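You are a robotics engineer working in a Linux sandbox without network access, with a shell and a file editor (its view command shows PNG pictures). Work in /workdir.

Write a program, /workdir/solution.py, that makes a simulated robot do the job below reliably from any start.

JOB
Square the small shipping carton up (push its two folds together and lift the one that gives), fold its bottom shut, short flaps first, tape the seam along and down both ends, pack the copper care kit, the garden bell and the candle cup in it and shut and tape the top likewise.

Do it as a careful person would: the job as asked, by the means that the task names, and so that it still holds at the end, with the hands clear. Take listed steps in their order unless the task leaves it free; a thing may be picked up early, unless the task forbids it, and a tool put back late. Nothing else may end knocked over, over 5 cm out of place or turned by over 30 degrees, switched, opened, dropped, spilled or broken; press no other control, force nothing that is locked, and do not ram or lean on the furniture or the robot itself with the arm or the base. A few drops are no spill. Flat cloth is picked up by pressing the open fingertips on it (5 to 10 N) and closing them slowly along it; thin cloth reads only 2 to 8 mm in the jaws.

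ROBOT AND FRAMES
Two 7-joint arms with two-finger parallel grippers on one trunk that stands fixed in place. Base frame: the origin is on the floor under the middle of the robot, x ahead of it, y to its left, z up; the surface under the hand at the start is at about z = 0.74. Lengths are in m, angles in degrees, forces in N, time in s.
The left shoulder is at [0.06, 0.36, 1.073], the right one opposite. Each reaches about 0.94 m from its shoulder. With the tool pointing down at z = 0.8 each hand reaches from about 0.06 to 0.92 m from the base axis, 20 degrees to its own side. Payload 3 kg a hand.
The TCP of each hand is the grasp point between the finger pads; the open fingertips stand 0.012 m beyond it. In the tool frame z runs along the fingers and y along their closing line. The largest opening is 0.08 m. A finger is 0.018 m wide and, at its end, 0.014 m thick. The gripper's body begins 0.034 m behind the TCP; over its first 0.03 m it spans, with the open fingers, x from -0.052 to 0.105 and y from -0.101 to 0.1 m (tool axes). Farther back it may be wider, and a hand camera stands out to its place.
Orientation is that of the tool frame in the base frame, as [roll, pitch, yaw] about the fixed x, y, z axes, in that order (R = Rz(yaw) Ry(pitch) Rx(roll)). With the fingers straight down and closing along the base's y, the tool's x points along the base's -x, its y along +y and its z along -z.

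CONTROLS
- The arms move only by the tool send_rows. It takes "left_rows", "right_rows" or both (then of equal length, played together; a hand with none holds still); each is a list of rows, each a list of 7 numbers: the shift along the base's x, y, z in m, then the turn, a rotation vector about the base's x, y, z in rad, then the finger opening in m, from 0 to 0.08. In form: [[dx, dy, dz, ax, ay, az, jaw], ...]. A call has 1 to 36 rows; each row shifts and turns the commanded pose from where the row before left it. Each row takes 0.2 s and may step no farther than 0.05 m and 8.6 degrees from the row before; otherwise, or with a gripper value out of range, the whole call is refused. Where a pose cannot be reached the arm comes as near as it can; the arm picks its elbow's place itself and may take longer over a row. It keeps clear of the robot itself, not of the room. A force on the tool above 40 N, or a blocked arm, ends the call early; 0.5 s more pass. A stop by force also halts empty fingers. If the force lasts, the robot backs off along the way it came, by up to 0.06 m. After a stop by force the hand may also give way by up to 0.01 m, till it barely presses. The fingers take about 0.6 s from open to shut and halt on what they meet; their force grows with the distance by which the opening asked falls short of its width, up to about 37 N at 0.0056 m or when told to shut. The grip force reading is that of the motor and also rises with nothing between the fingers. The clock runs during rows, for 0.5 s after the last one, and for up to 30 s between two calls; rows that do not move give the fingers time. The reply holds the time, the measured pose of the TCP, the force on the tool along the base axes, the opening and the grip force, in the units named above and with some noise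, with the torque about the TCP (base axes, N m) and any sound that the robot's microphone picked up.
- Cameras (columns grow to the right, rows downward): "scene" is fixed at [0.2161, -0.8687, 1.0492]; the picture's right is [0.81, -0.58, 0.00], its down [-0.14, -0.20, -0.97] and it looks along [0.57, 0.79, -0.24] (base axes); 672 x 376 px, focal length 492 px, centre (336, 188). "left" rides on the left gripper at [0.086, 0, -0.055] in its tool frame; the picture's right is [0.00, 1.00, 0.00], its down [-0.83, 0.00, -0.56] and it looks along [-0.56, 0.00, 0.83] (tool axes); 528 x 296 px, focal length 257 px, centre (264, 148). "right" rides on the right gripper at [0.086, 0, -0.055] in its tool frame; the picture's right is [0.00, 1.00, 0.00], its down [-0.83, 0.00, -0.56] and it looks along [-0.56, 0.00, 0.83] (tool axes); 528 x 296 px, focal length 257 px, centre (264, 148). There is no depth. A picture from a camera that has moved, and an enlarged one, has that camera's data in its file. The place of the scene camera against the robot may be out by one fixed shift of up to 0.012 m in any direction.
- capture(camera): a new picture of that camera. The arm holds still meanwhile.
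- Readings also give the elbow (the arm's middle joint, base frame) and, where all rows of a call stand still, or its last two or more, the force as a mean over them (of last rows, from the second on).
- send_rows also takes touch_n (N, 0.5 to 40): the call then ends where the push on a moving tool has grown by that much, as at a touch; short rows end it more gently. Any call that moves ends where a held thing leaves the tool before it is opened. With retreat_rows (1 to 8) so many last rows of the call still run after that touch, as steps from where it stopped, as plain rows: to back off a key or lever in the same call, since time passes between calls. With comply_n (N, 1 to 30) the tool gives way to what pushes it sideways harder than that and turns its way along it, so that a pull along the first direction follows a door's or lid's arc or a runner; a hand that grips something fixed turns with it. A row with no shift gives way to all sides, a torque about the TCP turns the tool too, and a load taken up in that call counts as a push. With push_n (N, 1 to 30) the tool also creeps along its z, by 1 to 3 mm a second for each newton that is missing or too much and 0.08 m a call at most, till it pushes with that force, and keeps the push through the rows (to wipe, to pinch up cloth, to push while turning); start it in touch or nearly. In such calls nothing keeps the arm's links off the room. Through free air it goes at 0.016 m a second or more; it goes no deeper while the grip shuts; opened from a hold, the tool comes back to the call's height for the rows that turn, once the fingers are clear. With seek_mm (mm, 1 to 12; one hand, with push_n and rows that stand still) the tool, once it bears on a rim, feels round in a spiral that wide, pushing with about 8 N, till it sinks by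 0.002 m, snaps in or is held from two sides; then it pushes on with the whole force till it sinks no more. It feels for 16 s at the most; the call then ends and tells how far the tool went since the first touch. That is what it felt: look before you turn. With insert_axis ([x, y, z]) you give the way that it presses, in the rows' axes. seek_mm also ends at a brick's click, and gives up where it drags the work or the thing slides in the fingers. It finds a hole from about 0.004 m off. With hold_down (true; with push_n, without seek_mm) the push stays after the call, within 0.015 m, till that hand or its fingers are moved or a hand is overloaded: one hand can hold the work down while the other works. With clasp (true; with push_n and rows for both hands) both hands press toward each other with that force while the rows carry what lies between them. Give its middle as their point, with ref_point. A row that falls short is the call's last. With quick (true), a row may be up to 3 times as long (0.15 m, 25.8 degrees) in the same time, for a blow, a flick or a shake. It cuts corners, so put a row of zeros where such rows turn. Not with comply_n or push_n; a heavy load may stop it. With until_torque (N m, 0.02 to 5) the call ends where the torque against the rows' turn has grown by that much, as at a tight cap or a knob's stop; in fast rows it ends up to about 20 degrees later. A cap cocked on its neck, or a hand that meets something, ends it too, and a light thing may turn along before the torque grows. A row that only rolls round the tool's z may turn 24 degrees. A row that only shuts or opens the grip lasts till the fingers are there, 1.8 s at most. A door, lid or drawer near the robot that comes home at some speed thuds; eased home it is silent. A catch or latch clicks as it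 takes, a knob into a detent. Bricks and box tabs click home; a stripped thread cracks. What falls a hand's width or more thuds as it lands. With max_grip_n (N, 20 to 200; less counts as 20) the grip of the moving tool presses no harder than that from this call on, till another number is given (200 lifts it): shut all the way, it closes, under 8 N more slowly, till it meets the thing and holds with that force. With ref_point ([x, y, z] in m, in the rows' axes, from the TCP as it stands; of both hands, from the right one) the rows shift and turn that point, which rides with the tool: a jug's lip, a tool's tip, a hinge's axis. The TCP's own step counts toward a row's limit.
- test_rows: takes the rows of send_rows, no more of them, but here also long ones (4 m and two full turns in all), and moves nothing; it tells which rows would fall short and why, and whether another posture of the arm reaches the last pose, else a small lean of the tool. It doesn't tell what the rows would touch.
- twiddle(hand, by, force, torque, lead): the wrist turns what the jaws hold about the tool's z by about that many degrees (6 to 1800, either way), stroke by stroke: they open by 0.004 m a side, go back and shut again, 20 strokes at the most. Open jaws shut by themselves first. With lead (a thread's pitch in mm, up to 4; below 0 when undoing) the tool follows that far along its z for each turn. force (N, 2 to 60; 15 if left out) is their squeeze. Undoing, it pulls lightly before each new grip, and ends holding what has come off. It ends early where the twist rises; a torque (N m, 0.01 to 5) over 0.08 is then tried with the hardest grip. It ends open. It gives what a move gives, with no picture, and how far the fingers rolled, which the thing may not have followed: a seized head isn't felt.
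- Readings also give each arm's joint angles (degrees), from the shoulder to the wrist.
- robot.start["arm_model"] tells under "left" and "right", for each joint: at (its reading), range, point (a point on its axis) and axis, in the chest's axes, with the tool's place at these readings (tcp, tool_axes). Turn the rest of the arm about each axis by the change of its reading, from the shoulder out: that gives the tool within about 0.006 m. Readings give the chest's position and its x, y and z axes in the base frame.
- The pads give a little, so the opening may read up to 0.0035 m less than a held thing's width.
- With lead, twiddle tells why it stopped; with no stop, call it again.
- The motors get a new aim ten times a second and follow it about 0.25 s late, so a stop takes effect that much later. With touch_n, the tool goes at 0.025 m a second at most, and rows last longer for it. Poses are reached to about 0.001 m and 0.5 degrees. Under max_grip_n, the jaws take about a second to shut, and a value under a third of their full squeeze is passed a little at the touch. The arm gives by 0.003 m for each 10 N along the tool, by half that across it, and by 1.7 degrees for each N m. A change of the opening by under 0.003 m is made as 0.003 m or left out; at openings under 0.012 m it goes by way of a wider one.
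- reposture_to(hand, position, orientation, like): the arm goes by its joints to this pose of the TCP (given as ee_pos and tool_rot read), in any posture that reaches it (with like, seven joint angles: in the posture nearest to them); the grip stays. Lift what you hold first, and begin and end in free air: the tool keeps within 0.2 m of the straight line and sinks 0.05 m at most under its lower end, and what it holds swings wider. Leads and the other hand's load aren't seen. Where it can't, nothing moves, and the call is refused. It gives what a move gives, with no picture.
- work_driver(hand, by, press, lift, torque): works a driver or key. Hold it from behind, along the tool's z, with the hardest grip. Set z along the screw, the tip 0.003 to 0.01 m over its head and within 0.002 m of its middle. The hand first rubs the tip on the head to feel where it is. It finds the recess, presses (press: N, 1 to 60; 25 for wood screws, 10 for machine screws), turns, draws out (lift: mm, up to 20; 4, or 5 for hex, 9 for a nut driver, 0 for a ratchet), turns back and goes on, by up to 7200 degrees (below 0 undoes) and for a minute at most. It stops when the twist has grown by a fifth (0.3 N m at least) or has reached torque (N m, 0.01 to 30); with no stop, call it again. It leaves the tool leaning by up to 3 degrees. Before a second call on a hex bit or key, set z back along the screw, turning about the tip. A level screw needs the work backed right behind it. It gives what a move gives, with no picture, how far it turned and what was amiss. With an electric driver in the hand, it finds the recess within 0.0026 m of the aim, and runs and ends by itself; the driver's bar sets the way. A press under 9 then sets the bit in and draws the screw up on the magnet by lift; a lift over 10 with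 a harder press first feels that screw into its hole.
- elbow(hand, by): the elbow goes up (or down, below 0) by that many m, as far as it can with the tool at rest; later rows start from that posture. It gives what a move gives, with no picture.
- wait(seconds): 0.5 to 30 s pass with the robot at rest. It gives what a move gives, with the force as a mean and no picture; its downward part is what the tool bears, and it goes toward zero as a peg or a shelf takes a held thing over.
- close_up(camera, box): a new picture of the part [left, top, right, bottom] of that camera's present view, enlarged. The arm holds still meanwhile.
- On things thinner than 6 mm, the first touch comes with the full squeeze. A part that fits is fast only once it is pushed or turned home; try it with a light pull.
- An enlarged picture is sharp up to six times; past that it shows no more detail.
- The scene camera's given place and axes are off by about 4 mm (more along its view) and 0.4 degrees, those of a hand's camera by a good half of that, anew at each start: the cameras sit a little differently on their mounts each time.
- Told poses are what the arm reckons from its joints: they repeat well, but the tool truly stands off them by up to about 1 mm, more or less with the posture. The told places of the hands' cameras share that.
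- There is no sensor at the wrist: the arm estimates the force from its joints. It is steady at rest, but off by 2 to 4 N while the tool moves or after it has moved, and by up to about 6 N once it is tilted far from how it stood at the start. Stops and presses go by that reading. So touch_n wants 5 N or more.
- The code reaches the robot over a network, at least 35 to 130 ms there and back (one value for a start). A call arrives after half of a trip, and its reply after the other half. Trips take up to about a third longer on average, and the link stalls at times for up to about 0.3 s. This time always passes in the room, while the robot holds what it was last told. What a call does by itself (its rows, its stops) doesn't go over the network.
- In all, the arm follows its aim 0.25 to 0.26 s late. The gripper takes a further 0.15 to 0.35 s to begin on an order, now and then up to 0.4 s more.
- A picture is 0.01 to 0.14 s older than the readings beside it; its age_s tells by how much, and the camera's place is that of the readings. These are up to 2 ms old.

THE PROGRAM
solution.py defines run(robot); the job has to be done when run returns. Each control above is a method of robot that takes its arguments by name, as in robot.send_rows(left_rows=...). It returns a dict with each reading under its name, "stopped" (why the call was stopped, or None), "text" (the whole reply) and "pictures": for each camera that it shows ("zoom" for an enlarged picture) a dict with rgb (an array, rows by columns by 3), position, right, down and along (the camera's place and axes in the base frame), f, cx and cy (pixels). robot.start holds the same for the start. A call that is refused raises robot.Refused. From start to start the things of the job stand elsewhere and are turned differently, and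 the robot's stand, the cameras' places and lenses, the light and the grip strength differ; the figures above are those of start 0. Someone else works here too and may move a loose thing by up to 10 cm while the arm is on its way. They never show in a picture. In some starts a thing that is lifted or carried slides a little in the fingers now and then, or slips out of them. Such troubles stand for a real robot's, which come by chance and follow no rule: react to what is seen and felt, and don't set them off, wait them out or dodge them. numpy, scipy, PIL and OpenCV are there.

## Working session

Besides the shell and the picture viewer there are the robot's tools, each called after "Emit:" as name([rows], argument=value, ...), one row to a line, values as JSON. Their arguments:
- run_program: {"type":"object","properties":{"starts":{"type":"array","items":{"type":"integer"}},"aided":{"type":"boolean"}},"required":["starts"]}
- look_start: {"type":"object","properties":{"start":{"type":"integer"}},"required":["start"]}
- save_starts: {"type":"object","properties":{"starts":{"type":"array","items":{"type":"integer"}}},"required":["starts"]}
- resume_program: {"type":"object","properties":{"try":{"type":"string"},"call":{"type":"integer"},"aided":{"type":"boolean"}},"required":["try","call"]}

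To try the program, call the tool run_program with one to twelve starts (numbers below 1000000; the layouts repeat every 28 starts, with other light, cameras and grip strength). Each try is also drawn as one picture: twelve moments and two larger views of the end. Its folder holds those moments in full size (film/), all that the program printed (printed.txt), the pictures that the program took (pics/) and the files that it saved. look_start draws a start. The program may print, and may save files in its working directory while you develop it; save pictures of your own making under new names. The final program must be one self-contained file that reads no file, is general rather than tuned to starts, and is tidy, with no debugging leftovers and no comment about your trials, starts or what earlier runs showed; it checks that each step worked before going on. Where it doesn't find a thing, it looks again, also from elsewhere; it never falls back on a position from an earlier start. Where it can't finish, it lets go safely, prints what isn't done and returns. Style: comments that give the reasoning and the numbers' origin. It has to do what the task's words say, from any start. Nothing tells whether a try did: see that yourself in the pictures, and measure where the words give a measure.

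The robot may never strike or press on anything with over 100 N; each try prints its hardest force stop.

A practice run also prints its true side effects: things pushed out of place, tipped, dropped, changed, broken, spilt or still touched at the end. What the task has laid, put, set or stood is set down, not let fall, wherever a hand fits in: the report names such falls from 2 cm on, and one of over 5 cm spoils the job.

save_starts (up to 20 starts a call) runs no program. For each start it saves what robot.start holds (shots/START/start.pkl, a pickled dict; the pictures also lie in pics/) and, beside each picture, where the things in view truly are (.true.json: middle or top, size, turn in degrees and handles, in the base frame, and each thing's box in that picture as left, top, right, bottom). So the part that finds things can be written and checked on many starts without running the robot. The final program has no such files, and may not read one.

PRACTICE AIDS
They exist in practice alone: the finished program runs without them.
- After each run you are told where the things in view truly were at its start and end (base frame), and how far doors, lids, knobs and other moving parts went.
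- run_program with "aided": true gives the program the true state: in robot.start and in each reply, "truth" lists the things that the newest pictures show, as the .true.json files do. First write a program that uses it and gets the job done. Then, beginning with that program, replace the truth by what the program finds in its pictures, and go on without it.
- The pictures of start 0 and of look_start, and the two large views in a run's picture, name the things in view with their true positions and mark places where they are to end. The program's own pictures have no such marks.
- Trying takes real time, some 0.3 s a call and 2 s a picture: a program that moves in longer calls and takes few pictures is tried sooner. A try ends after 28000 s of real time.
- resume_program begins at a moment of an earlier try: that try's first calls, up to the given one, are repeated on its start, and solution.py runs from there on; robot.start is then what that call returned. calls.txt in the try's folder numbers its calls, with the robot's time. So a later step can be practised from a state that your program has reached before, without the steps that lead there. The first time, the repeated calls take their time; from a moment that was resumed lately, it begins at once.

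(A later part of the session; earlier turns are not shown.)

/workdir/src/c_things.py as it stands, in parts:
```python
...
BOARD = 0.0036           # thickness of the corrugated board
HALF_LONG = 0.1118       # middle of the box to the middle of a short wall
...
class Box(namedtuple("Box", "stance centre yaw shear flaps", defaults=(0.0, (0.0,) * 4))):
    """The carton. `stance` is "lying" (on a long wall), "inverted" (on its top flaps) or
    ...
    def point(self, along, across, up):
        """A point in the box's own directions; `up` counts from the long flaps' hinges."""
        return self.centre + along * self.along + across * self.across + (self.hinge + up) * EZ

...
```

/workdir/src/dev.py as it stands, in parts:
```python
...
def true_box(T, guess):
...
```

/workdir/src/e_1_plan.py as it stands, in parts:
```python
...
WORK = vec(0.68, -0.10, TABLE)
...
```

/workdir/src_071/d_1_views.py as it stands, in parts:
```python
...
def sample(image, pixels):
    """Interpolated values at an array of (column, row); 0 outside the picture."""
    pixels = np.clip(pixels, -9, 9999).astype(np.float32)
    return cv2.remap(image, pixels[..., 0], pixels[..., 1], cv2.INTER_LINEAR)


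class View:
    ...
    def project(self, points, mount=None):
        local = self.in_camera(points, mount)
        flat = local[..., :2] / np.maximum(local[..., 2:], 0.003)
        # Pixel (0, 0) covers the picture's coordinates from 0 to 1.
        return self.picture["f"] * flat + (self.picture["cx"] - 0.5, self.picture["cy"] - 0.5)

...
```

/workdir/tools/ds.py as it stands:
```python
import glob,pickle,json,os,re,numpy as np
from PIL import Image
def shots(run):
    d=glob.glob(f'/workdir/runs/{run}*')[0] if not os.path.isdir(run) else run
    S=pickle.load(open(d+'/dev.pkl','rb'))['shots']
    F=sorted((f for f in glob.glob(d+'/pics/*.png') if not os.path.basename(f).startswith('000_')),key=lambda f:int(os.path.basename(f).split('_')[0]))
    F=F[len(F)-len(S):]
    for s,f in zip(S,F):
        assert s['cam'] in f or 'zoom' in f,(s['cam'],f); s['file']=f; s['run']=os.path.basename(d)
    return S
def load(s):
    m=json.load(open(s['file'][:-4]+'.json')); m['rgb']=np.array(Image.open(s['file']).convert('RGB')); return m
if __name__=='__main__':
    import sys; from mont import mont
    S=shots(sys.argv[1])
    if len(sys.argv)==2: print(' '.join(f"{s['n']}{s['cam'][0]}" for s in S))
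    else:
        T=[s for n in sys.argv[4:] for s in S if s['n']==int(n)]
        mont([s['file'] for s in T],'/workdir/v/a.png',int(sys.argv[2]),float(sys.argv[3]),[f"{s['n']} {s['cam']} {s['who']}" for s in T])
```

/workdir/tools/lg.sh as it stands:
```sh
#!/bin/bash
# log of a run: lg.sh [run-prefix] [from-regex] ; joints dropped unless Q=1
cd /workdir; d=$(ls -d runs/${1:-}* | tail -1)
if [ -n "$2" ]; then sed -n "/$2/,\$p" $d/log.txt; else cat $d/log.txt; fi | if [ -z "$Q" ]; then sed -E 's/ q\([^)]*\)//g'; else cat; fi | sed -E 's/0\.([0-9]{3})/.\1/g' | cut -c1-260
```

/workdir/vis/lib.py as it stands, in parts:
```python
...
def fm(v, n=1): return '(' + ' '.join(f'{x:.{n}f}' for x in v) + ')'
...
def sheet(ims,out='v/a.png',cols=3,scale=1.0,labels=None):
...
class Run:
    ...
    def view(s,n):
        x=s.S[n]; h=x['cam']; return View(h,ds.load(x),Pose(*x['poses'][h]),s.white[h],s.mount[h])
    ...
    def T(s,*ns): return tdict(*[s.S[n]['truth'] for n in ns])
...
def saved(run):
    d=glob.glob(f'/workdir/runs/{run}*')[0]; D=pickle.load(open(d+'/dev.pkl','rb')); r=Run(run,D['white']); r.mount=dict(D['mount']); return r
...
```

View /workdir/v/a.png

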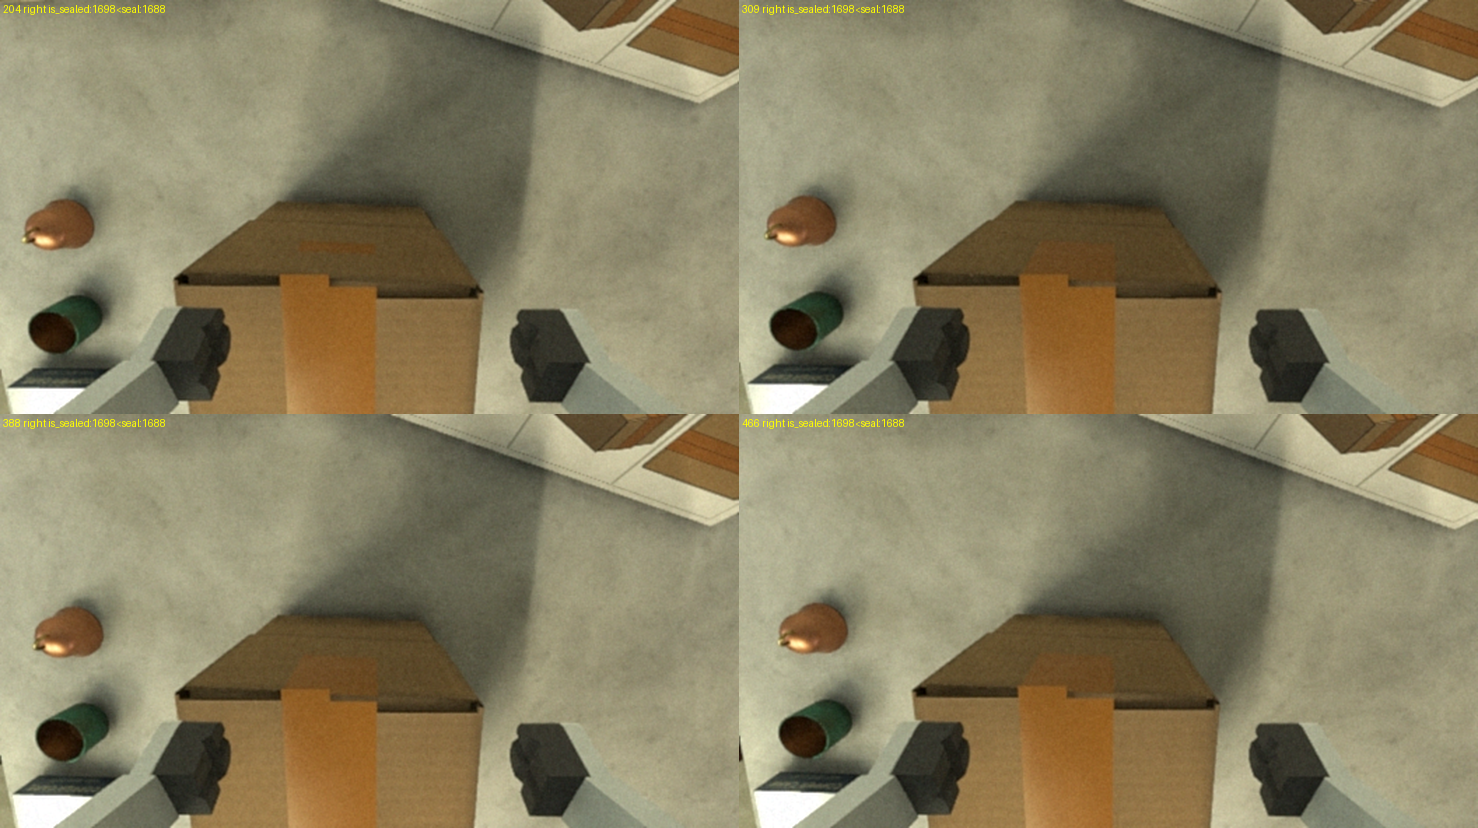

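```bash
cd /workdir; cat src/d_1_views.py | sed -n 1,110p; cat vis/lib.py
```

```text
# ---------------------------------------------------------------------------------------
# Pictures, and fitting a known shape to them
# ---------------------------------------------------------------------------------------
def ramp(x, low, high):
    return np.clip((x - low) / (high - low), 0, 1)


# Colours by two ratios that shade does not change: warm = log(R/B), green = log(G/sqrt(RB)),
# both 0 on the table. Measured (warm, green): floor and tissue box (0.15, 0), board
# (0.5 to 0.9, 0.05), copper (0.7, -0.05), tape (1.1, 0.2), the gun's red (1, -0.5), the
# kit's blue (-0.8, 0) and the cup's green (-0.1, 0.3). The limits lie between these.
COLOURS = {
    "brown": lambda warm, green: ramp(warm, 0.15, 0.4) * ramp(green, -0.3, -0.15),
    "copper": lambda warm, green: ramp(warm, 0.4, 0.6) * ramp(green, 0.05, 0.0),
    "orange": lambda warm, green: ramp(warm, 0.6, 0.9) * ramp(green, 0.02, 0.12),
    "red": lambda warm, green: ramp(warm, 0.1, 0.3) * ramp(green, -0.1, -0.25),
    "red or orange": lambda warm, green: ramp(warm, 0.25, 0.6),
    "blue": lambda warm, green: ramp(warm, -0.2, -0.45),
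    "green": lambda warm, green: ramp(warm, 0.45, 0.25) * ramp(green, 0.06, 0.16),
    "green or brown": lambda warm, green: np.maximum(ramp(warm, 0.15, 0.4), ramp(green, 0.06, 0.16)),
}


def sample(image, pixels):
    """Interpolated values at an array of (column, row); 0 outside the picture."""
    pixels = np.clip(pixels, -9, 9999).astype(np.float32)
    return cv2.remap(image, pixels[..., 0], pixels[..., 1], cv2.INTER_LINEAR)


class View:
    """A hand camera's picture. A shape is a list of convex parts, each an array of points."""

    def __init__(self, hand, picture, pose, white, mount):
        self.hand, self.picture, self.mount = hand, picture, mount
        self.position = vec(*picture["position"])
        self.axes = np.array([picture[axis] for axis in ("right", "down", "along")], float)
        # The added 4 keeps the grain of black pixels from passing for colour.
        self.rgb = ((picture["rgb"] + 4.0) / white).astype(np.float32)
        red, green, blue = cv2.split(np.log(cv2.GaussianBlur(self.rgb, (0, 0), 0.7)))
        self.warm, self.green, self.light = red - blue, green - (red + blue) / 2, green
        self.masks = {}
        finger = np.vstack([block((-0.012, -0.002, -0.03), (0.012, 0.016, 0.014)),
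                            block((-0.014, 0.004, -0.03), (0.014, 0.03, -0.015))]) + pose.jaw / 2 * EY
        self.free = 1 - self.draw([pose.p + finger * (1, side, 1) @ pose.R.T for side in (1, -1)])

    def mask(self, colour):
        if colour not in self.masks:
            mask = self.masks[colour] = COLOURS[colour](self.warm, self.green).astype(np.float32)
            if colour == "blue":       # fill in the kit's white lettering
                for patch in cv2.findContours(np.uint8(mask > 0.9), cv2.RETR_EXTERNAL, cv2.CHAIN_APPROX_SIMPLE)[0]:
                    cv2.fillConvexPoly(mask, cv2.convexHull(patch), 1)
        return self.masks[colour]

    def in_camera(self, points, mount=None):
        """`mount` is how the camera sits off its told place: a turn and a shift."""
        mount = self.mount if mount is None else mount
        return ((points - self.position) @ self.axes.T - mount[3:]) @ matrix(mount[:3])

    def project(self, points, mount=None):
        local = self.in_camera(points, mount)
        flat = local[..., :2] / np.maximum(local[..., 2:], 0.003)
        # Pixel (0, 0) covers the picture's coordinates from 0 to 1.
        return self.picture["f"] * flat + (self.picture["cx"] - 0.5, self.picture["cy"] - 0.5)

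    def faces(self, shape):
        return all(self.in_camera(part)[:, 2].min() > 0.003 for part in shape)

    def draw(self, shape):
        canvas = np.zeros(self.rgb.shape[:2], np.float32)
        for part in shape:
            corners = np.round(self.project(part) * 16).astype(np.int32)
            cv2.fillConvexPoly(canvas, cv2.convexHull(corners), 1, shift=4)
        return canvas

    def ignore(self, shape):
        self.free *= 1 - self.draw(shape)

    def share(self, shape, colour):
        """How much of what is in sight of a shape has this colour."""
        area = self.draw(shape) * self.free
        return float((area * self.mask(colour)).sum() / max(area.sum(), 1))

    def from_above(self, image, xs, ys, z):
        """The image as it falls on a level plane: a row for each x, a column for each y."""
        return sample(image, self.project(np.stack(np.meshgrid(xs, ys, z, indexing="ij"), -1)[:, :, 0]))

    def outline(self, shape):
        """Spots 3 pixels apart round the shape's outline, as far as it is in sight: the
        two points that each lies between, how far between, its pixel and its normal."""
        pixels = self.project(np.vstack(shape))
        ends, first = [], 0
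        for part in shape:
            hull = cv2.convexHull(pixels[first:first + len(part)].astype(np.float32), returnPoints=False)
            ends.append(first + np.column_stack([hull, np.roll(hull, -1)]))
            first += len(part)
        ends = np.vstack(ends)
        sides = pixels[ends[:, 1]] - pixels[ends[:, 0]]
        reached = np.cumsum(np.linalg.norm(sides, axis=1) + 1e-9)
        way = np.arange(0, reached[-1], 3.0)
        side = np.searchsorted(reached, way)
        length = np.diff(reached, prepend=0)[side]
        between = (1 - (reached[side] - way) / length)[:, None]
        spots = pixels[ends[side, 0]] + between * sides[side]
        normals = sides[side, ::-1] * (1, -1) / length[:, None]
        drawn = self.draw(shape)
        inner, outer = (spots - 2.5 * normals)[None], (spots + 2.5 * normals)[None]
        keep = ((sample(drawn * self.free, inner) > 0.9) & (sample((1 - drawn) * self.free, outer) > 0.9))[0]
        return ends[side][keep], between[keep], spots[keep], normals[keep]
import sys,glob,json,os,pickle,time
sys.path.insert(0,'/workdir/tools'); os.chdir('/workdir')
import ds
from PIL import Image
SRC=''.join(open(f).read() for f in sorted(glob.glob('/workdir/src/[a-y]_*.py')))
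exec(SRC)
np.set_printoptions(precision=4,suppress=True,linewidth=200)
_d=open('/workdir/src/dev.py').read()
exec(_d[_d.index("NAMES = "):_d.index("class TruthEyes")])
def fm(v, n=1): return '(' + ' '.join(f'{x:.{n}f}' for x in v) + ')'
def tdict(*truths):
    return {t['name'].replace('small shipping carton','c').strip():t for T in truths for t in (T or [])}
def loadpic(f):
    m=json.load(open(f[:-4]+'.json')); m['rgb']=np.array(Image.open(f).convert('RGB')); return m
def proj(m,P):
    d=np.atleast_2d(P)-np.array(m['position']); z=d@np.array(m['along'])
    return np.stack([m['cx']+m['f']*(d@np.array(m['right']))/z, m['cy']+m['f']*(d@np.array(m['down']))/z],1)
def sheet(ims,out='v/a.png',cols=3,scale=1.0,labels=None):
    ims=[cv2.resize(i,None,fx=scale,fy=scale,interpolation=cv2.INTER_AREA if scale<1 else cv2.INTER_CUBIC) if scale!=1 else i.copy() for i in ims]
    h=max(i.shape[0] for i in ims); w=max(i.shape[1] for i in ims); R=(len(ims)+cols-1)//cols
    M=np.zeros((h*R,w*cols,3),np.uint8)
    for k,i in enumerate(ims):
        if i.ndim==2: i=np.dstack([i]*3)
        i=np.ascontiguousarray(i)
        if labels: cv2.putText(i,str(labels[k]),(3,12),0,0.4,(255,255,0),1)
        M[(k//cols)*h:(k//cols)*h+i.shape[0],(k%cols)*w:(k%cols)*w+i.shape[1]]=i
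    Image.fromarray(M).save(out)
def white_of(m):
    rgb=m['rgb']+4.0; xs,ys=np.meshgrid(np.arange(0.6,0.87,0.01),np.arange(-0.6,0.26,0.01)); p=proj(m,np.column_stack([xs.ravel(),ys.ravel(),np.full(xs.size,0.74)])).astype(int)
    p=p[(p[:,0]>=0)&(p[:,0]<528)&(p[:,1]>=0)&(p[:,1]<210)]; c=rgb[p[:,1],p[:,0]]; c=c[np.log(c[:,0]/c[:,2])<0.5]
    return np.median(c/c[:,1:2],0)*np.median(c[:,1])
class Run:
    def __init__(s,run,white=None):
        s.S={x['n']:x for x in ds.shots(run)}; s.mount={h:np.zeros(6) for h in HANDS}
        s.white=white or {h:white_of(ds.load(next(x for x in s.S.values() if x['cam']==h))) for h in HANDS if any(x['cam']==h for x in s.S.values())}
    def view(s,n):
        x=s.S[n]; h=x['cam']; return View(h,ds.load(x),Pose(*x['poses'][h]),s.white[h],s.mount[h])
    def views(s,*ns): return [s.view(n) for n in ns]
    def T(s,*ns): return tdict(*[s.S[n]['truth'] for n in ns])
def overlay(v,shapes,k=2,crop=None,wire=False):
    im=cv2.resize(v.picture['rgb'],None,fx=k,fy=k,interpolation=cv2.INTER_CUBIC)
    P=lambda p:(int(round(((p[0]+0.5)*k-0.5)*16)),int(round(((p[1]+0.5)*k-0.5)*16)))
    allp=[]
    for colour,shape in shapes.items():
        e,b,sp,n=v.outline(shape)
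        if not len(sp): continue
        o=v.edges(sp,n,colour,2); allp.append(sp)
        for p,x in zip(sp,o): cv2.circle(im,P(p),12,(0,255,0) if abs(x)<1.5 else (255,0,255),-1,cv2.LINE_AA,4)
        if wire:
            for part in shape: cv2.polylines(im,[np.array([P(p) for p in cv2.convexHull(v.project(part).astype(np.float32))[:,0]])],True,(0,255,255),1,cv2.LINE_AA,4)
    if crop is None:
        for c in cv2.findContours((cv2.resize(v.free,None,fx=k,fy=k)<0.5).astype(np.uint8),cv2.RETR_LIST,cv2.CHAIN_APPROX_SIMPLE)[0]: cv2.polylines(im,[c],True,(0,0,255),1)
    else:
        allp=allp or [v.project(np.vstack(next(iter(shapes.values()))))]
        a=np.vstack(allp); c=(a.min(0)+a.max(0))/2*k; w,h=crop; x=int(np.clip(c[0]-w/2,0,im.shape[1]-w)); y=int(np.clip(c[1]-h/2,0,im.shape[0]-h)); im=im[y:y+h,x:x+w]
    return im
def calibrated(run,src=None):
    r=Run(src or run); ns=[n for n,s in r.S.items() if 'calibrate' in s['who'] and s['cam']!='scene']; t=true_flat(r.T(*ns))
    x,q=fit(r.views(*ns),lambda x:{'brown':t._replace(centre=vec(x[0],x[1],TABLE),yaw=x[2]).shape()},[*t.centre[:2],t.yaw]+[0]*12,[0.02,0.02,5]+([0.005]*3+[0.002,0.002,0.003])*2,lambda x:{'left':x[3:9],'right':x[9:15]})
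    R=Run(run,r.white); R.mount={'left':x[3:9],'right':x[9:15]}; return R
def saved(run):
    d=glob.glob(f'/workdir/runs/{run}*')[0]; D=pickle.load(open(d+'/dev.pkl','rb')); r=Run(run,D['white']); r.mount=dict(D['mount']); return r
class FakeArms:
    def __init__(s,x): s.x=x
    def pose(s,h): return Pose(*s.x['poses'][h])
def eyes_at(r,n):
    E=Eyes(None,FakeArms(r.S[n])); E.shoot=lambda *h:[r.view(n)]; E.mount=r.mount; return E
```

```bash
cd /workdir; tools/lg.sh 077 | sed -n 1,75p | cut -c1-230; cat src/dev.py
```

```text
== 6 tape the bottom (call 142)
145 [255] hold_seam:1709<seal:1682 L p(.609 -.102 1.041) F(1 1 1) T(-0.11 0.25 -0.02) g79.8/0 
   > has_moved False
148 [257] hold_seam:1711<seal:1682 L p(.609 -.102 .958) F(2 -0 7) T(-0.07 -0.05 0.18) g69.7/0 
149 [260] hold_seam:1712<seal:1682 L p(.608 -.103 .944) F(-1 1 17) T(0.23 0.13 0.22) g58.2/0 
   > has_moved False
152 [262] take_gun:1722<seal:1683 R p(.618 -.480 1.165) F(0 0 -1) T(0.08 0.23 0.13) g80.1/0 
   > find_gun (.6170 -.6889) -6.6 met 0.92
154 [265] take_gun:1723<seal:1683 R p(.678 -.696 .869) F(-0 -0 -0) T(-0.20 -0.19 0.02) g50.1/0 
   > find_gun (.6167 -.6889) -6.7 met 0.87 err (0.7 0.4 0.0) 0.3
156 [266] take_gun:1725<seal:1683 R p(.678 -.696 .810) F(0 -1 1) T(0.05 -0.01 -0.02) g50.1/0 
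157 [269] take_gun:1726<seal:1683 R p(.678 -.696 .769) F(-1 -1 -0) T(0.01 0.07 0.03) g50.1/0 
158 [270] take_gun:1728<seal:1683 R p(.678 -.696 .769) F(-0 -1 -0) T(0.05 -0.22 0.00) g22.1/20 
   > find_slide (1.2 -0.5 0.2) met 0.96 true (-1.0 0.1 -0.1)
160 [273] take_gun:1733<seal:1683 R p(.678 -.696 .889) F(0 0 -4) T(-0.06 0.22 -0.01) g22.1/20 
161 [279] come_beside:1041<tape:1765 R p(.843 -.242 1.054) F(-1 2 -6) T(-0.08 0.44 -0.36) g22.1/20 
   > find_slide (-1.1 0.6 7.5) met 0.32 true (-0.5 0.4 7.2)
163 [281] tape_far_wall:1781<tape:1767 R p(.854 -.102 1.054) F(-0 -0 -6) T(0.06 0.39 -0.22) g22.1/20 
   > find_slide (0.1 0.2 7.7) met 0.37 true (0.1 0.3 7.7)
165 [282] tape_far_wall:1784<tape:1767 R p(.848 -.102 1.050) F(3 0 -6) T(-0.01 -0.34 -0.20) g22.7/20 heard: rip
166 [284] tape_far_wall:1789<tape:1767 R p(.844 -.102 1.097) F(2 1 -7) T(0.17 -0.31 -0.47) g23.5/20 
167 [286] tape_far_wall:1791<tape:1767 R p(.834 -.102 1.119) F(-1 0 -7) T(0.26 0.36 -0.35) g22.1/21 
   > find_slide (2.4 -0.4 7.6) met 0.39 true (1.2 -0.1 7.1)
169 [287] tape_seam:1796<tape:1768 R p(.822 -.102 1.119) F(-2 1 -8) T(0.30 0.31 -0.42) g22.1/20 
170 [289] press:1054<tape_seam:1797 R p(.820 -.102 1.114) F(-1 1 -0) T(0.28 0.39 -0.40) g22.1/20 heard: snap, rip
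171 [292] tape_seam:1798<tape:1768 R p(.740 -.102 1.114) F(-0 0 1) T(0.30 0.51 -0.35) g22.1/20 heard: rip, rip
172 [293] tape_seam:1801<tape:1768 L p(.579 -.102 .984) F(-1 -0 1) T(-0.01 -0.10 -0.07) g59.6/0 
173 [297] tape_seam:1802<tape:1768 L p(.707 -.041 .977) F(-2 0 1) T(-0.02 0.04 0.12) g59.6/0 
174 [298] tape_seam:1803<tape:1768 L p(.707 -.042 .950) F(-2 -0 2) T(0.07 0.00 0.25) g59.6/0 
175 [300] tape_seam:1804<tape:1768 L p(.707 -.042 .944) F(-6 1 17) T(-0.04 0.03 0.30) g59.9/0 
   > find_slide (1.6 -0.1 7.4) met 0.37 true (1.5 -0.1 7.7)
177 [305] tape_seam:1807<tape:1768 R p(.613 -.102 1.114) F(0 1 2) T(0.07 0.51 -0.22) g22.1/20 heard: rip, rip, rip
178 [313] tape_near_wall:1812<tape:1769 R p(.433 -.102 1.046) F(-1 1 -5) T(-0.03 0.57 -0.45) g22.1/20 
179 [317] tape_near_wall:1812<tape:1769 R p(.388 -.102 .970) F(-2 2 -6) T(0.05 0.38 -0.55) g22.1/20 
   > find_slide (4.2 -0.9 7.5) met 0.41 true (1.0 -0.1 7.1)
181 [318] tape_near_wall:1814<tape:1769 R p(.399 -.101 .970) F(-8 3 -6) T(0.09 0.86 -0.63) g23.2/20 heard: rip
182 [320] tape_near_wall:1815<tape:1769 R p(.400 -.101 .940) F(-7 3 -5) T(0.12 0.93 -0.68) g23.5/19 heard: rip
183 [326] tape_near_wall:1817<tape:1769 R p(.489 -.102 1.178) F(-1 1 -6) T(0.04 0.31 -0.27) g22.1/20 heard: snap
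184 [326] tape:1773<seal:1684 L p(.707 .008 .993) F(-2 -0 -1) T(-0.04 -0.08 0.12) g59.6/0 
185 [329] rest:1181<tape:1774 L p(.536 .071 1.201) F(-1 1 1) T(-0.14 -0.01 0.10) g79.5/0 
186 [332] rest:1184<tape:1774 L p(.536 .071 1.201) F(-1 0 1) T(-0.12 0.04 0.11) g79.5/0 
   > find_slide (2.0 -0.4 6.0) met 0.55 true (1.7 -0.4 6.3)
188 [334] put_gun_back:1744<seal:1685 R p(.551 -.400 1.149) F(-2 1 -7) T(0.04 0.40 -0.55) g22.1/20 
189 [338] put_gun_back:1746<seal:1685 R p(.677 -.695 .920) F(0 -1 -5) T(0.06 0.30 0.03) g22.1/20 
190 [340] set_down:1320<put_gun_back:1747 R p(.676 -.696 .794) F(-1 -0 -3) T(-0.13 0.03 -0.03) g22.1/20 
191 [342] set_down:1321<put_gun_back:1747 R p(.676 -.696 .771) F(-1 -1 -1) T(-0.11 -0.33 0.09) g22.1/20 
192 [344] set_down:1322<put_gun_back:1747 R p(.676 -.696 .770) F(-1 -1 -0) T(0.03 -0.13 0.05) g50.1/0 
193 [345] put_gun_back:1748<seal:1685 R p(.676 -.696 .919) F(0 -0 -0) T(-0.02 0.08 0.03) g50.1/0 
194 [348] put_gun_back:1749<seal:1685 R p(.619 -.480 1.165) F(-1 -1 -1) T(0.05 -0.04 -0.05) g80.1/0 
   > find_gun (.6158 -.6889) -7.0 met 0.92 err (0.8 -0.9 0.0) -0.0
196 [350] rest:1181<seal:1686 L p(.536 .072 1.201) F(-1 0 0) T(-0.14 -0.06 0.16) g79.5/0 R p(.536 -.272 1.202) F(-0 -2 -0) T(0.07 -0.10 0.06) g80.1/0 
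197 [352] rest:1184<seal:1686 R p(.536 -.272 1.202) F(-1 -2 -1) T(0.21 0.06 0.14) g80.1/0 
   > find_box inverted (.6862 -.0964) yaw 0.5 shear 2.7 flaps (102 98 89 93) met 0.92 err (0.9 -0.7) -0.5 true shear 2.6 flaps (95 95 90 90) tilt 90
200 [354] is_sealed:1697<seal:1688 L p(.462 -.072 1.130) F(-0 0 1) T(-0.07 0.09 0.12) g79.5/0 
   > is_taped True
202 [357] rest:1181<is_sealed:1699 L p(.536 .072 1.201) F(-1 1 1) T(-0.21 -0.01 0.02) g79.5/0 
203 [361] is_sealed:1697<seal:1688 R p(.816 -.115 1.016) F(-0 -0 0) T(-0.03 -0.02 -0.07) g80.1/0 
   > is_taped False
205 [366] rest:1181<is_sealed:1699 R p(.535 -.272 1.201) F(-0 -0 -1) T(0.09 -0.07 0.09) g80.1/0 
!! recover <run_path>.Trouble: the strip does not reach from wall to wall
206 [367] back_off:1168<recover:1142 R p(.534 -.274 1.201) F(0 -0 -1) T(0.05 0.03 0.08) g80.1/0 
207 [368] back_off:1168<recover:1142 L p(.535 .073 1.201) F(0 -0 -0) T(-0.15 0.13 0.03) g79.5/0 
208 [369] rest:1181<recover:1142 L p(.536 .072 1.201) F(0 -0 -0) T(-0.17 0.21 -0.01) g79.5/0 
209 [370] rest:1181<recover:1142 R p(.536 -.272 1.201) F(-0 -0 -1) T(-0.08 -0.10 -0.12) g80.1/0 
   > find_box inverted (.6860 -.0963) yaw 0.5 shear 2.5 flaps (104 98 88 95) met 0.91 err (0.7 -0.6) -0.5 true shear 2.6 flaps (95 95 90 90) tilt 90
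214 [373] is_sealed:1697<seal:1674 L p(.463 -.072 1.130) F(0 0 -0) T(-0.11 0.13 0.22) g79.5/0 
   > is_taped True
216 [376] rest:1181<is_sealed:1699 L p(.535 .072 1.201) F(-1 -0 0) T(-0.03 0.06 0.05) g79.5/0 
217 [380] is_sealed:1697<seal:1674 R p(.816 -.115 1.017) F(-2 -2 0) T(0.06 -0.12 -0.06) g80.1/0 
   > is_taped False
219 [385] rest:1181<is_sealed:1699 R p(.536 -.272 1.201) F(-2 -1 -0) T(0.03 -0.10 0.12) g80.1/0 
220 [387] hold_seam:1709<seal:1682 L p(.608 -.097 1.042) F(0 -0 1) T(-0.19 0.07 0.04) g79.5/0 
   > has_moved False
223 [390] hold_seam:1711<seal:1682 L p(.608 -.098 .954) F(0 0 2) T(0.12 0.21 0.02) g69.7/0 
224 [392] hold_seam:1712<seal:1682 L p(.608 -.098 .944) F(-2 1 19) T(0.14 0.26 0.20) g59.4/0 

# ======================= development only =======================
import pickle, base64, traceback, sys
np.set_printoptions(precision=4, suppress=True, linewidth=200)
LOG = open('log.txt', 'w')
def log(*a): print(*a, file=LOG, flush=True)
def fm(v, n=1): return '(' + ' '.join(f'{x:.{n}f}' for x in v) + ')'
class Spy:
    """counts calls, logs readings, keeps the truth"""
    def __init__(s, robot, n0):
        s.r = robot; s.start = robot.start; s.Refused = robot.Refused; s.n = n0; s.truth = {}; s.shots = []; s.step = ''; s.job = None; s.fresh = {}
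    def __getattr__(s, name):
        f = getattr(s.r, name)
        def call(**kw):
            s.n += 1
            r = f(**kw)
            fr = sys._getframe(1); who = []
            while fr:
                if (isinstance(fr.f_locals.get('self'), (Job, Roller)) or fr.f_code.co_name.startswith('tape_')) and fr.f_code.co_name not in ('roll', 'both', 'approach', 'rise_and_fly', 'search', 'confirm_box', 'find', 'attempt', '<lambda>'): who.append(f'{fr.f_code.co_name}:{fr.f_lineno}')
                fr = fr.f_back
            who = '<'.join(who[:2])
            for t in r.get('truth') or []:
                k = t['name'].replace('small shipping carton', 'c').strip(); s.truth[k] = t; s.fresh[k] = s.n
            if name in ('capture', 'close_up'):
                a = s.job.arms
                s.shots.append(dict(n=s.n, cam=kw['camera'], step=s.step, who=who, truth=r.get('truth'), poses={h: tuple(a.pose(h)) for h in HANDS}))
            elif 'left_ee_pos' in r:
                hs = [h for h in HANDS if h + '_rows' in kw or kw.get('hand') == h] or HANDS
                extra = [l for l in r['text'].split('\n') if not l.startswith(('left_', 'right_', 'chest', 'time', 'left joints', 'right joints', 'stops so far'))]
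                if name != 'test_rows':
                    log(f"{s.n} [{r['time']:.0f}] {who}", *[f"{h[0].upper()} p{fm(r[h+'_ee_pos'],3)} F{fm(r[h+'_ft_force'],0)} {'T'+fm(r[h+'_torque'],2)+' ' if DEV.get('T') else ''}g{r[h+'_finger_gap']*1000:.1f}{'/%.0f' % r[h+'_grip_force'] if DEV.get('T') else ''} q{fm(r[h+'_joint angles'],0)}" for h in hs], ' | '.join(extra)[:300])
            return r
        return call
NAMES = {'kit': 'copper care kit', 'bell': 'garden bell', 'cup': 'candle cup'}
def true_flat(T):
    t = T['c']; yaw = wrap(t['yaw'] + 180)
    return Box('lying', at_height(vec(*t['centre']) - 0.075 * heading(yaw), TABLE), yaw, FLAT_SHEAR)
def true_box(T, guess):
    F = vec(*T['c']['centre']); yaw = guess.yaw + wrap(T['c']['yaw'] - guess.yaw, 180)
    s = heading(yaw); n = EZ if guess.stance == 'lying' else heading(yaw + 90)
    toleft = -heading(T['c']['yaw'])
    W = {k: vec(*T[f'c {k} wall']['centre']) for k in ('left', 'right', 'back') if f'c {k} wall' in T}
    th = next((T[f'c {k} wall']['now'] if k != 'back' else 180 - T[f'c {k} wall']['now'] for k in W), 90.0)
    sg = np.sign(((next(iter(W.values())) if W else guess.centre + 0.07 * EZ) - F) @ n)
    lp = sg * n * sin(th) - toleft * cos(th)
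    cs = [F + HALF_SHORT * lp] + [w + {'left': -HALF_LONG * toleft, 'right': HALF_LONG * toleft, 'back': -HALF_SHORT * lp}[k] for k, w in W.items()]
    c = np.mean(cs, 0); shear = np.degrees(np.arcsin(sg * lp @ s))
    end = 'top' if guess.stance == 'upright' else 'bottom'
    names = ['left', 'right'][::int(np.sign(toleft @ s))] + ['back', 'front'][::int(sg)]
    return Box(guess.stance, at_height(c, TABLE), yaw, shear, tuple(T.get(f'c {w} {end} flap', {}).get('now', g) for w, g in zip(names, guess.flaps)))
def true_good(T, name):
    t = T[NAMES[name]]
    return Good(name, at_height(t['centre'], TABLE), t['yaw'] if name == 'kit' else 0.0)
def true_gun(T):
    t = T['red tape gun']; return Gun(vec(*t['handles'][0]), rot(EZ, t['yaw']))
def true_slide(job, T):
    t = T.get('red tape gun')
    if not t: return ''
    p, R, _ = job.arms.pose('right'); G = R @ GUN_GRIP.R.T; o = p - G @ GUN_GRIP.p
    H = G.T @ (vec(*t['handles'][0]) - o); C = G.T @ (vec(*t['centre']) - o)
    return ' true ' + fm((H[0] * 1000, (H[2] + (C[2] - H[2]) * 0.062 / (C[0] - H[0])) * 1000, np.degrees((H[2] - C[2]) / (C[0] - H[0]))))
def sbox(b): return f'{b.stance} {fm(b.centre[:2],4)} yaw {b.yaw:.1f} shear {b.shear:.1f} flaps {fm(b.flaps,0)}'
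class TruthEyes: pass
def watch(job, spy):
    """log each vision result beside the truth"""
    E = job.eyes
    def recent(): return {k: t for k, t in spy.truth.items() if spy.n - spy.fresh[k] < 3}
    def diff(a, b): return f'err {fm((a.centre - b.centre)[:2] * 1000)} {wrap(a.yaw - b.yaw, 180):.1f}'
    def show(name, r, a):
        T = recent(); met = f' met {getattr(E, "met", 0):.2f}'
        if name in ('find_flat', 'calibrate'): return sbox(r) + (' ' + diff(r, true_flat(T)) if 'c' in T else '') + (' mounts ' + ' '.join(fm(E.mount[h] * 1000) for h in HANDS) if name == 'calibrate' else '')
        if name == 'find_box':
            t = true_box(T, r) if 'c' in T else None
            return sbox(r) + met + (f' {diff(r, t)} true shear {t.shear:.1f} flaps {fm(t.flaps, 0)} tilt {T["c"]["tilt"]}' if t else '')
        if name == 'find_good': return f'{r.name} {fm(r.centre[:2], 4)} {r.yaw:.0f} {"TIPPED" * r.tipped}' + met + (f' {diff(r, true_good(T, r.name))} tilt {T[NAMES[r.name]]["tilt"]}' if NAMES[r.name] in T else '')
        if name == 'find_gun':
            t = true_gun(T) if 'red tape gun' in T else None
            return f'{fm(r.p[:2], 4)} {azimuth(r.R[:, 0]):.1f}' + met + (f' err {fm((r.place(GUN_GRIP.p) - t.place(GUN_GRIP.p)) * 1000)} {wrap(azimuth(r.R[:, 0]) - azimuth(t.R[:, 0])):.1f}' if t else '')
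        if name == 'find_slide': return fm(r * (1000, 1000, 1)) + met + true_slide(job, T)
        return str(r)
    def wrapped(name):
        f = getattr(E, name)
        def call(*a):
            try: r = f(*a)
            except Trouble as e: log('   >', name, 'TROUBLE', e, f'met {getattr(E, "met", 0):.2f}'); raise
            try: log('   >', name, show(name, r, a))
            except Exception as e: log('   >', name, r, repr(e))
            return r
        return call
    for name in ('find_left_edge', 'find_flat', 'calibrate', 'find_box', 'has_moved', 'short_flap_angles', 'is_taped', 'is_in_box', 'find_good', 'find_gun', 'find_slide'): setattr(E, name, wrapped(name))
    rec = job.recover
    def recover():
        log('!! recover', traceback.format_exc().strip().split('\n')[-1]); rec()
        if DEV.get('once'): raise RuntimeError('once')
    job.recover = recover
def plain(v):
    if hasattr(v, '_fields'): return ('NT', type(v).__name__, [plain(x) for x in v])
    if isinstance(v, dict): return {k: plain(x) for k, x in v.items()}
    return v
def unplain(v):
    if isinstance(v, tuple) and len(v) == 3 and isinstance(v[0], str) and v[0] == 'NT': return globals()[v[1]](*[unplain(x) for x in v[2]])
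    if isinstance(v, dict): return {k: unplain(x) for k, x in v.items()}
    return v
def run(robot):
    st = pickle.loads(base64.b64decode(DEV['state'])) if DEV.get('state') else None
    spy = Spy(robot, st['n'] if st else 0); job = spy.job = Job(spy); states = {}; watch(job, spy)
    if st:
        job.__dict__.update(unplain(st['job'])); job.left_edge = job.left_edge or job.table[1]; job.eyes.mount = st['mount']; job.eyes.white = st['white']
        for h in HANDS: job.arms.aim[h] = job.arms.aim[h]._replace(jaw=st['jaw'][h])
    try:
        if DEV.get('exp'):
            spy.n = DEV.get('n', spy.n); i = -1; experiment(job, spy)
        for i, (name, step) in enumerate(job.steps()):
            if DEV.get('exp') or st and i < st['i']: continue
            states[i] = dict(i=i, n=spy.n, mount=dict(job.eyes.mount), white=dict(job.eyes.white), jaw={h: job.arms.aim[h].jaw for h in HANDS}, job=plain({k: v for k, v in job.__dict__.items() if k not in ('arms', 'eyes', 'recover')}))
            if i >= DEV.get('stop', 99): break
            spy.step = f'{i} {name}'; log(f'== {i} {name} (call {spy.n})')
            if not job.attempt(name, step): raise RuntimeError('gave up')
        print('ok', i, 'calls', spy.n)
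    except Exception as e:
        print('FAILED', spy.step, 'call', spy.n, repr(e)[:150]); log(traceback.format_exc())
    pickle.dump(dict(states=states, shots=spy.shots, white=job.eyes.white, mount=job.eyes.mount), open('dev.pkl', 'wb'))
```

```bash
cd /workdir; cat > vis/t20.py <<'EOF'
exec(open('/workdir/vis/lib.py').read())
run=sys.argv[1]; r=saved(run); ims=[];lab=[]
for n,s in r.S.items():
    if 'is_sealed' not in s['who']: continue
    v=r.view(n); T=r.T(n)
    if 'c' not in T: T=r.T(*[k for k in r.S if n-8<k<=n])
    z=T['c']['centre'][2]
    b=true_box(T,Box('inverted' if int(s['step'].split()[0])<10 else 'upright',WORK,0.0))
    end=1 if s['cam']=='right' else -1
    ac=np.arange(-0.06,0.0601,0.0005); up=np.arange(0.01,-0.08,-0.0005)
    P=np.array([[b.point(end*(HALF_LONG+BOARD/2),a,u) for a in ac] for u in up]); px=v.project(P)
    rgb=sample(v.rgb,px); w=sample(v.warm,px); g=sample(v.green,px); l=sample(v.light,px)
    rows=(up<-0.01)&(up>-0.035); mid=np.abs(ac)<0.012; side=np.abs(ac)>0.042
    f=lambda m,c: m[np.ix_(rows,c)].mean()
    print(n,s['cam'],'tape',fm([f(m,mid) for m in (w,g,l)],2),'board',fm([f(m,side) for m in (w,g,l)],2),'sd',fm([m[np.ix_(rows,mid)].std() for m in (w,g,l)],2))
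    ims.append(np.vstack([np.uint8(np.clip(rgb/rgb[60:].mean()*110,0,255)),np.dstack([np.uint8(np.clip((w-0.4)*255,0,255))]*3)])); lab.append(f'{n} {s["cam"]}')
sheet(ims,cols=6,labels=lab)
EOF
python3 vis/t20.py 077
```

```text
201 left tape (1.45 0.27 -0.56) board (0.53 0.05 -0.34) sd (0.02 0.01 0.01)
204 right tape (0.52 0.06 -0.78) board (0.51 0.06 -0.79) sd (0.02 0.01 0.02)
215 left tape (1.47 0.28 -0.60) board (0.54 0.05 -0.39) sd (0.03 0.01 0.01)
218 right tape (0.52 0.06 -0.78) board (0.52 0.05 -0.79) sd (0.03 0.02 0.02)
246 left tape (1.42 0.26 -0.50) board (0.53 0.05 -0.28) sd (0.02 0.01 0.01)
249 right tape (0.52 0.06 -0.79) board (0.52 0.06 -0.79) sd (0.03 0.01 0.02)
306 left tape (1.44 0.27 -0.58) board (0.54 0.05 -0.36) sd (0.02 0.01 0.01)
309 right tape (0.81 0.06 -0.86) board (0.52 0.06 -0.85) sd (0.04 0.02 0.02)
320 left tape (1.44 0.27 -0.55) board (0.53 0.05 -0.34) sd (0.02 0.01 0.01)
323 right tape (0.81 0.06 -0.83) board (0.52 0.06 -0.81) sd (0.04 0.02 0.02)
385 left tape (1.42 0.26 -0.52) board (0.53 0.05 -0.30) sd (0.02 0.01 0.01)
388 right tape (0.80 0.06 -0.79) board (0.51 0.05 -0.78) sd (0.04 0.02 0.02)
399 left tape (1.43 0.27 -0.57) board (0.53 0.05 -0.36) sd (0.02 0.01 0.01)
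402 right tape (0.79 0.06 -0.78) board (0.51 0.06 -0.78) sd (0.04 0.01 0.02)
463 left tape (1.42 0.26 -0.53) board (0.53 0.05 -0.33) sd (0.02 0.01 0.01)
466 right tape (0.78 0.06 -0.79) board (0.51 0.05 -0.80) sd (0.04 0.01 0.03)
```

View /workdir/v/a.png

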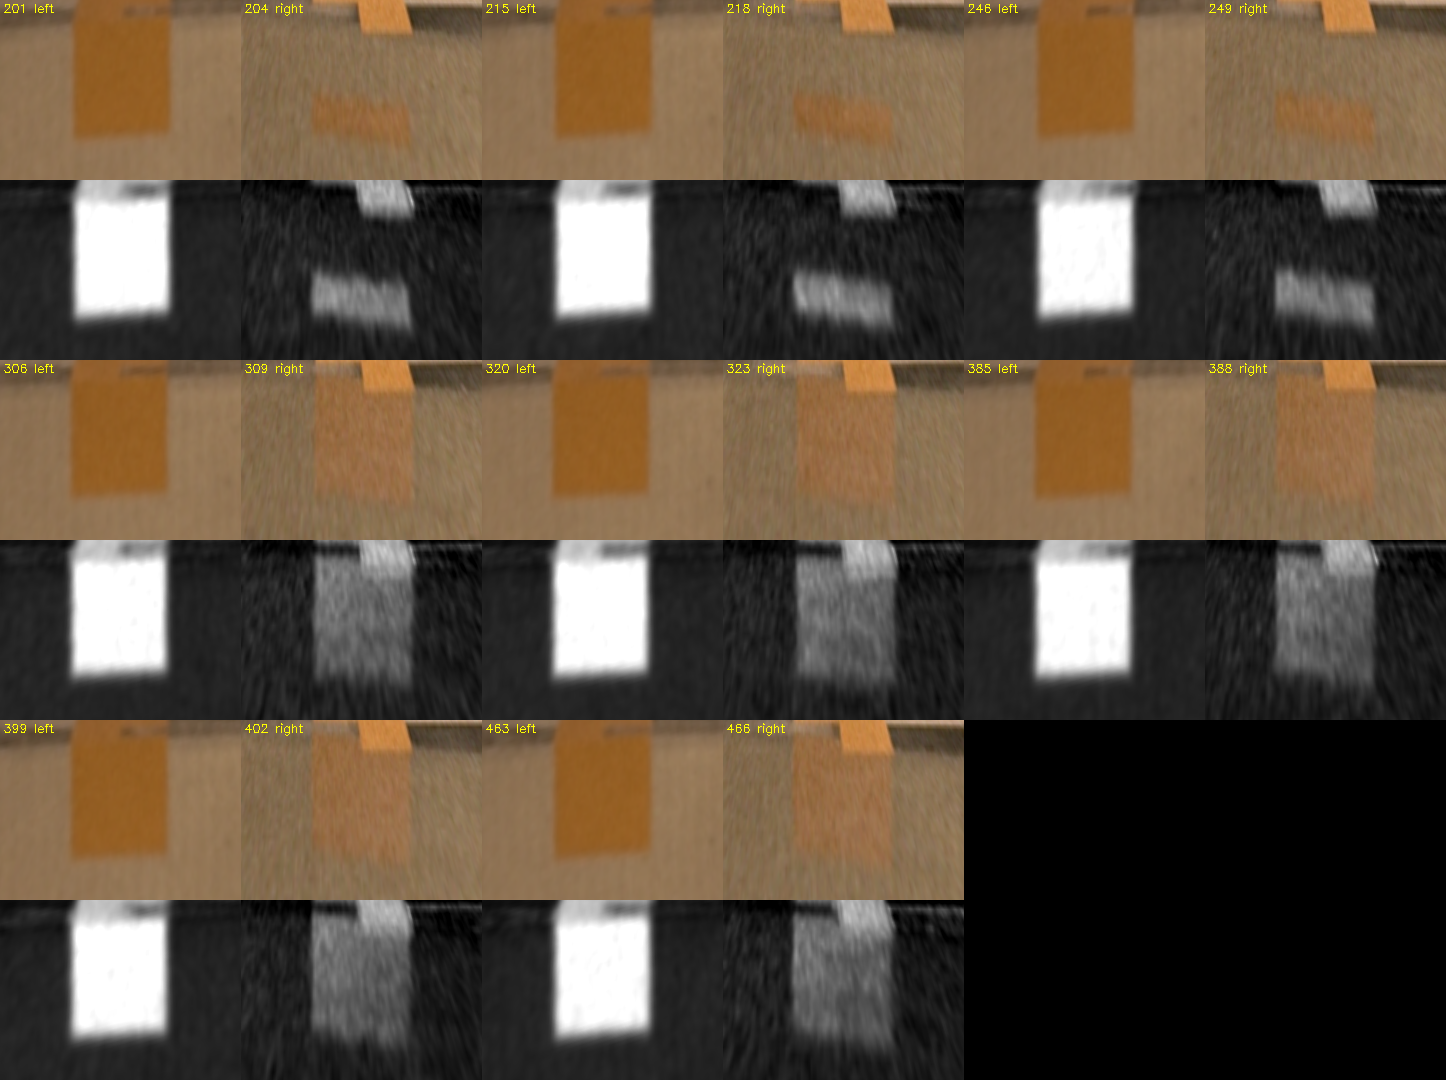

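```bash
cd /workdir; tools/lg.sh 077 | grep -E "tape_far_wall|press:|!!|find_slide" | cut -c1-200 | head -70; grep -n "GUN_GRIP\|ROLLER_AT\|def slid_grip" -A1 src/c_things.py | head -40
```

```text
   > find_slide (1.2 -0.5 0.2) met 0.96 true (-1.0 0.1 -0.1)
   > find_slide (-1.1 0.6 7.5) met 0.32 true (-0.5 0.4 7.2)
163 [281] tape_far_wall:1781<tape:1767 R p(.854 -.102 1.054) F(-0 -0 -6) T(0.06 0.39 -0.22) g22.1/20 
   > find_slide (0.1 0.2 7.7) met 0.37 true (0.1 0.3 7.7)
165 [282] tape_far_wall:1784<tape:1767 R p(.848 -.102 1.050) F(3 0 -6) T(-0.01 -0.34 -0.20) g22.7/20 heard: rip
166 [284] tape_far_wall:1789<tape:1767 R p(.844 -.102 1.097) F(2 1 -7) T(0.17 -0.31 -0.47) g23.5/20 
167 [286] tape_far_wall:1791<tape:1767 R p(.834 -.102 1.119) F(-1 0 -7) T(0.26 0.36 -0.35) g22.1/21 
   > find_slide (2.4 -0.4 7.6) met 0.39 true (1.2 -0.1 7.1)
170 [289] press:1054<tape_seam:1797 R p(.820 -.102 1.114) F(-1 1 -0) T(0.28 0.39 -0.40) g22.1/20 heard: snap, rip
   > find_slide (1.6 -0.1 7.4) met 0.37 true (1.5 -0.1 7.7)
   > find_slide (4.2 -0.9 7.5) met 0.41 true (1.0 -0.1 7.1)
   > find_slide (2.0 -0.4 6.0) met 0.55 true (1.7 -0.4 6.3)
!! recover <run_path>.Trouble: the strip does not reach from wall to wall
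   > find_slide (1.3 -0.9 0.2) met 0.98 true (-0.9 -0.2 -0.2)
!! recover <run_path>.Trouble: stopped in row 9 (right hand): the held thing left the tool; the commanded pose is now the measured one
   > find_slide (2.7 -0.1 0.4) met 0.95 true (0.2 0.7 -0.1)
   > find_slide (0.2 0.3 8.2) met 0.31 true (0.7 -0.1 8.0)
269 [462] tape_far_wall:1781<tape:1767 R p(.852 -.096 1.054) F(-1 1 -7) T(0.10 0.42 -0.36) g22.1/20 
   > find_slide (0.2 -0.0 7.8) met 0.32 true (1.4 -0.8 8.6)
271 [463] tape_far_wall:1784<tape:1767 R p(.848 -.096 1.051) F(3 1 -5) T(0.06 -0.35 -0.43) g22.7/20 heard: rip
272 [466] tape_far_wall:1789<tape:1767 R p(.842 -.097 1.097) F(3 1 -6) T(0.15 -0.23 -0.36) g23.8/20 heard: rip
273 [467] tape_far_wall:1791<tape:1767 R p(.832 -.096 1.120) F(-1 1 -5) T(0.04 0.32 -0.35) g22.1/21 
   > find_slide (2.5 0.4 7.6) met 0.39 true (3.0 -0.1 8.0)
276 [470] press:1054<tape_seam:1797 R p(.819 -.096 1.115) F(-1 1 4) T(-0.11 0.50 -0.32) g22.1/20 heard: rip
   > find_slide (2.7 -0.0 7.7) met 0.37 true (2.6 -0.1 7.9)
   > find_slide (4.7 -0.4 7.5) met 0.39 true (2.2 -0.5 7.7)
   > find_slide (3.8 -0.4 6.5) met 0.58 true (2.9 0.0 6.2)
!! recover <run_path>.Trouble: the strip does not reach from wall to wall
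   > find_slide (1.5 -0.7 0.2) met 0.97 true (0.3 -0.4 0.0)
   > find_slide (-0.2 -0.1 7.9) met 0.36 true (-0.2 -0.6 8.3)
344 [598] tape_far_wall:1781<tape:1767 R p(.853 -.091 1.054) F(-3 -1 -6) T(0.17 0.30 -0.41) g22.1/20 
   > find_slide (-0.0 -0.3 7.9) met 0.38 true (0.2 -0.7 7.7)
346 [599] tape_far_wall:1784<tape:1767 R p(.848 -.091 1.051) F(2 1 -6) T(0.28 -0.32 -0.50) g22.7/19 
347 [600] tape_far_wall:1781<tape:1767 R p(.853 -.090 1.054) F(-2 -1 -6) T(0.11 0.32 -0.51) g22.1/20 
   > find_slide (0.6 -0.7 7.6) met 0.42 true (1.2 -1.3 8.0)
349 [601] tape_far_wall:1784<tape:1767 R p(.848 -.091 1.051) F(1 -0 -6) T(0.23 -0.22 -0.53) g22.7/20 heard: rip
350 [603] tape_far_wall:1789<tape:1767 R p(.843 -.091 1.096) F(1 -1 -7) T(0.30 -0.37 -0.48) g23.5/20 
351 [605] tape_far_wall:1791<tape:1767 R p(.833 -.091 1.119) F(-2 0 -6) T(0.20 0.21 -0.33) g22.1/20 heard: rip
   > find_slide (3.4 -1.0 7.5) met 0.47 true (3.4 -1.2 7.2)
354 [607] press:1054<tape_seam:1797 R p(.819 -.091 1.116) F(-1 -1 3) T(0.03 0.34 -0.31) g22.1/20 
   > find_slide (2.0 -0.4 7.1) met 0.48 true (3.3 -1.2 7.6)
   > find_slide (0.4 0.1 6.3) met 0.39 true (3.0 -1.0 6.8)
   > find_slide (3.5 -1.0 5.2) met 0.65 true (2.8 -0.7 5.2)
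!! recover <run_path>.Trouble: the strip does not reach from wall to wall
   > find_slide (1.5 -0.6 0.7) met 0.96 true (-0.3 -0.1 0.4)
   > find_slide (-0.5 0.1 8.0) met 0.31 true (0.1 -0.7 8.5)
422 [735] tape_far_wall:1781<tape:1767 R p(.852 -.083 1.055) F(-1 -0 -6) T(0.08 0.26 -0.36) g22.1/20 
   > find_slide (-0.3 -0.1 8.3) met 0.35 true (0.2 -0.7 8.3)
424 [736] tape_far_wall:1784<tape:1767 R p(.847 -.085 1.051) F(2 0 -6) T(-0.08 -0.24 -0.41) g22.7/19 
425 [737] tape_far_wall:1781<tape:1767 R p(.852 -.083 1.054) F(-2 1 -5) T(0.08 0.41 -0.34) g22.1/20 
   > find_slide (1.4 0.0 8.1) met 0.36 true (1.0 -0.2 8.4)
427 [738] tape_far_wall:1784<tape:1767 R p(.847 -.084 1.051) F(3 1 -6) T(0.06 -0.35 -0.15) g23.0/20 heard: rip
428 [740] tape_far_wall:1789<tape:1767 R p(.842 -.085 1.097) F(2 1 -6) T(0.06 -0.17 -0.39) g23.8/20 
429 [742] tape_far_wall:1791<tape:1767 R p(.833 -.083 1.120) F(-1 0 -6) T(0.06 0.29 -0.24) g22.1/20 heard: snap, rip
   > find_slide (3.9 -1.2 7.6) met 0.41 true (3.3 -0.7 7.4)
432 [744] press:1054<tape_seam:1797 R p(.818 -.084 1.116) F(-1 1 3) T(0.18 0.29 -0.44) g22.1/20 
   > find_slide (3.0 -0.4 7.6) met 0.43 true (2.9 -0.9 7.7)
   > find_slide (2.4 0.1 6.9) met 0.39 true (2.8 -1.0 7.1)
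   > find_slide (3.9 -0.9 6.5) met 0.56 true (3.4 -1.0 6.3)
!! recover <run_path>.Trouble: the strip does not reach from wall to wall
115:ROLLER_AT = vec(0.2368, -0.0324, 0)     # the pressure roller, 12 mm in radius
116-HANDLE = np.vstack([block((-0.058, -y, -z), (0.0685, y, z)) for y, z in ((0.0105, 0.0135), (0.006, 0.018))])
--
123:GUN_GRIP = Pose(vec(0.062, 0, 0), leaning(180, -10))
124-
--
126:def slid_grip(slide):
127:    """GUN_GRIP after the gun has slid in the jaws by (x, z, turn about y)."""
128-    back = rot(EY, -slide[2])
129:    return Pose(GUN_GRIP.p - back @ vec(slide[0], 0, slide[1]), back @ GUN_GRIP.R)
130-
```

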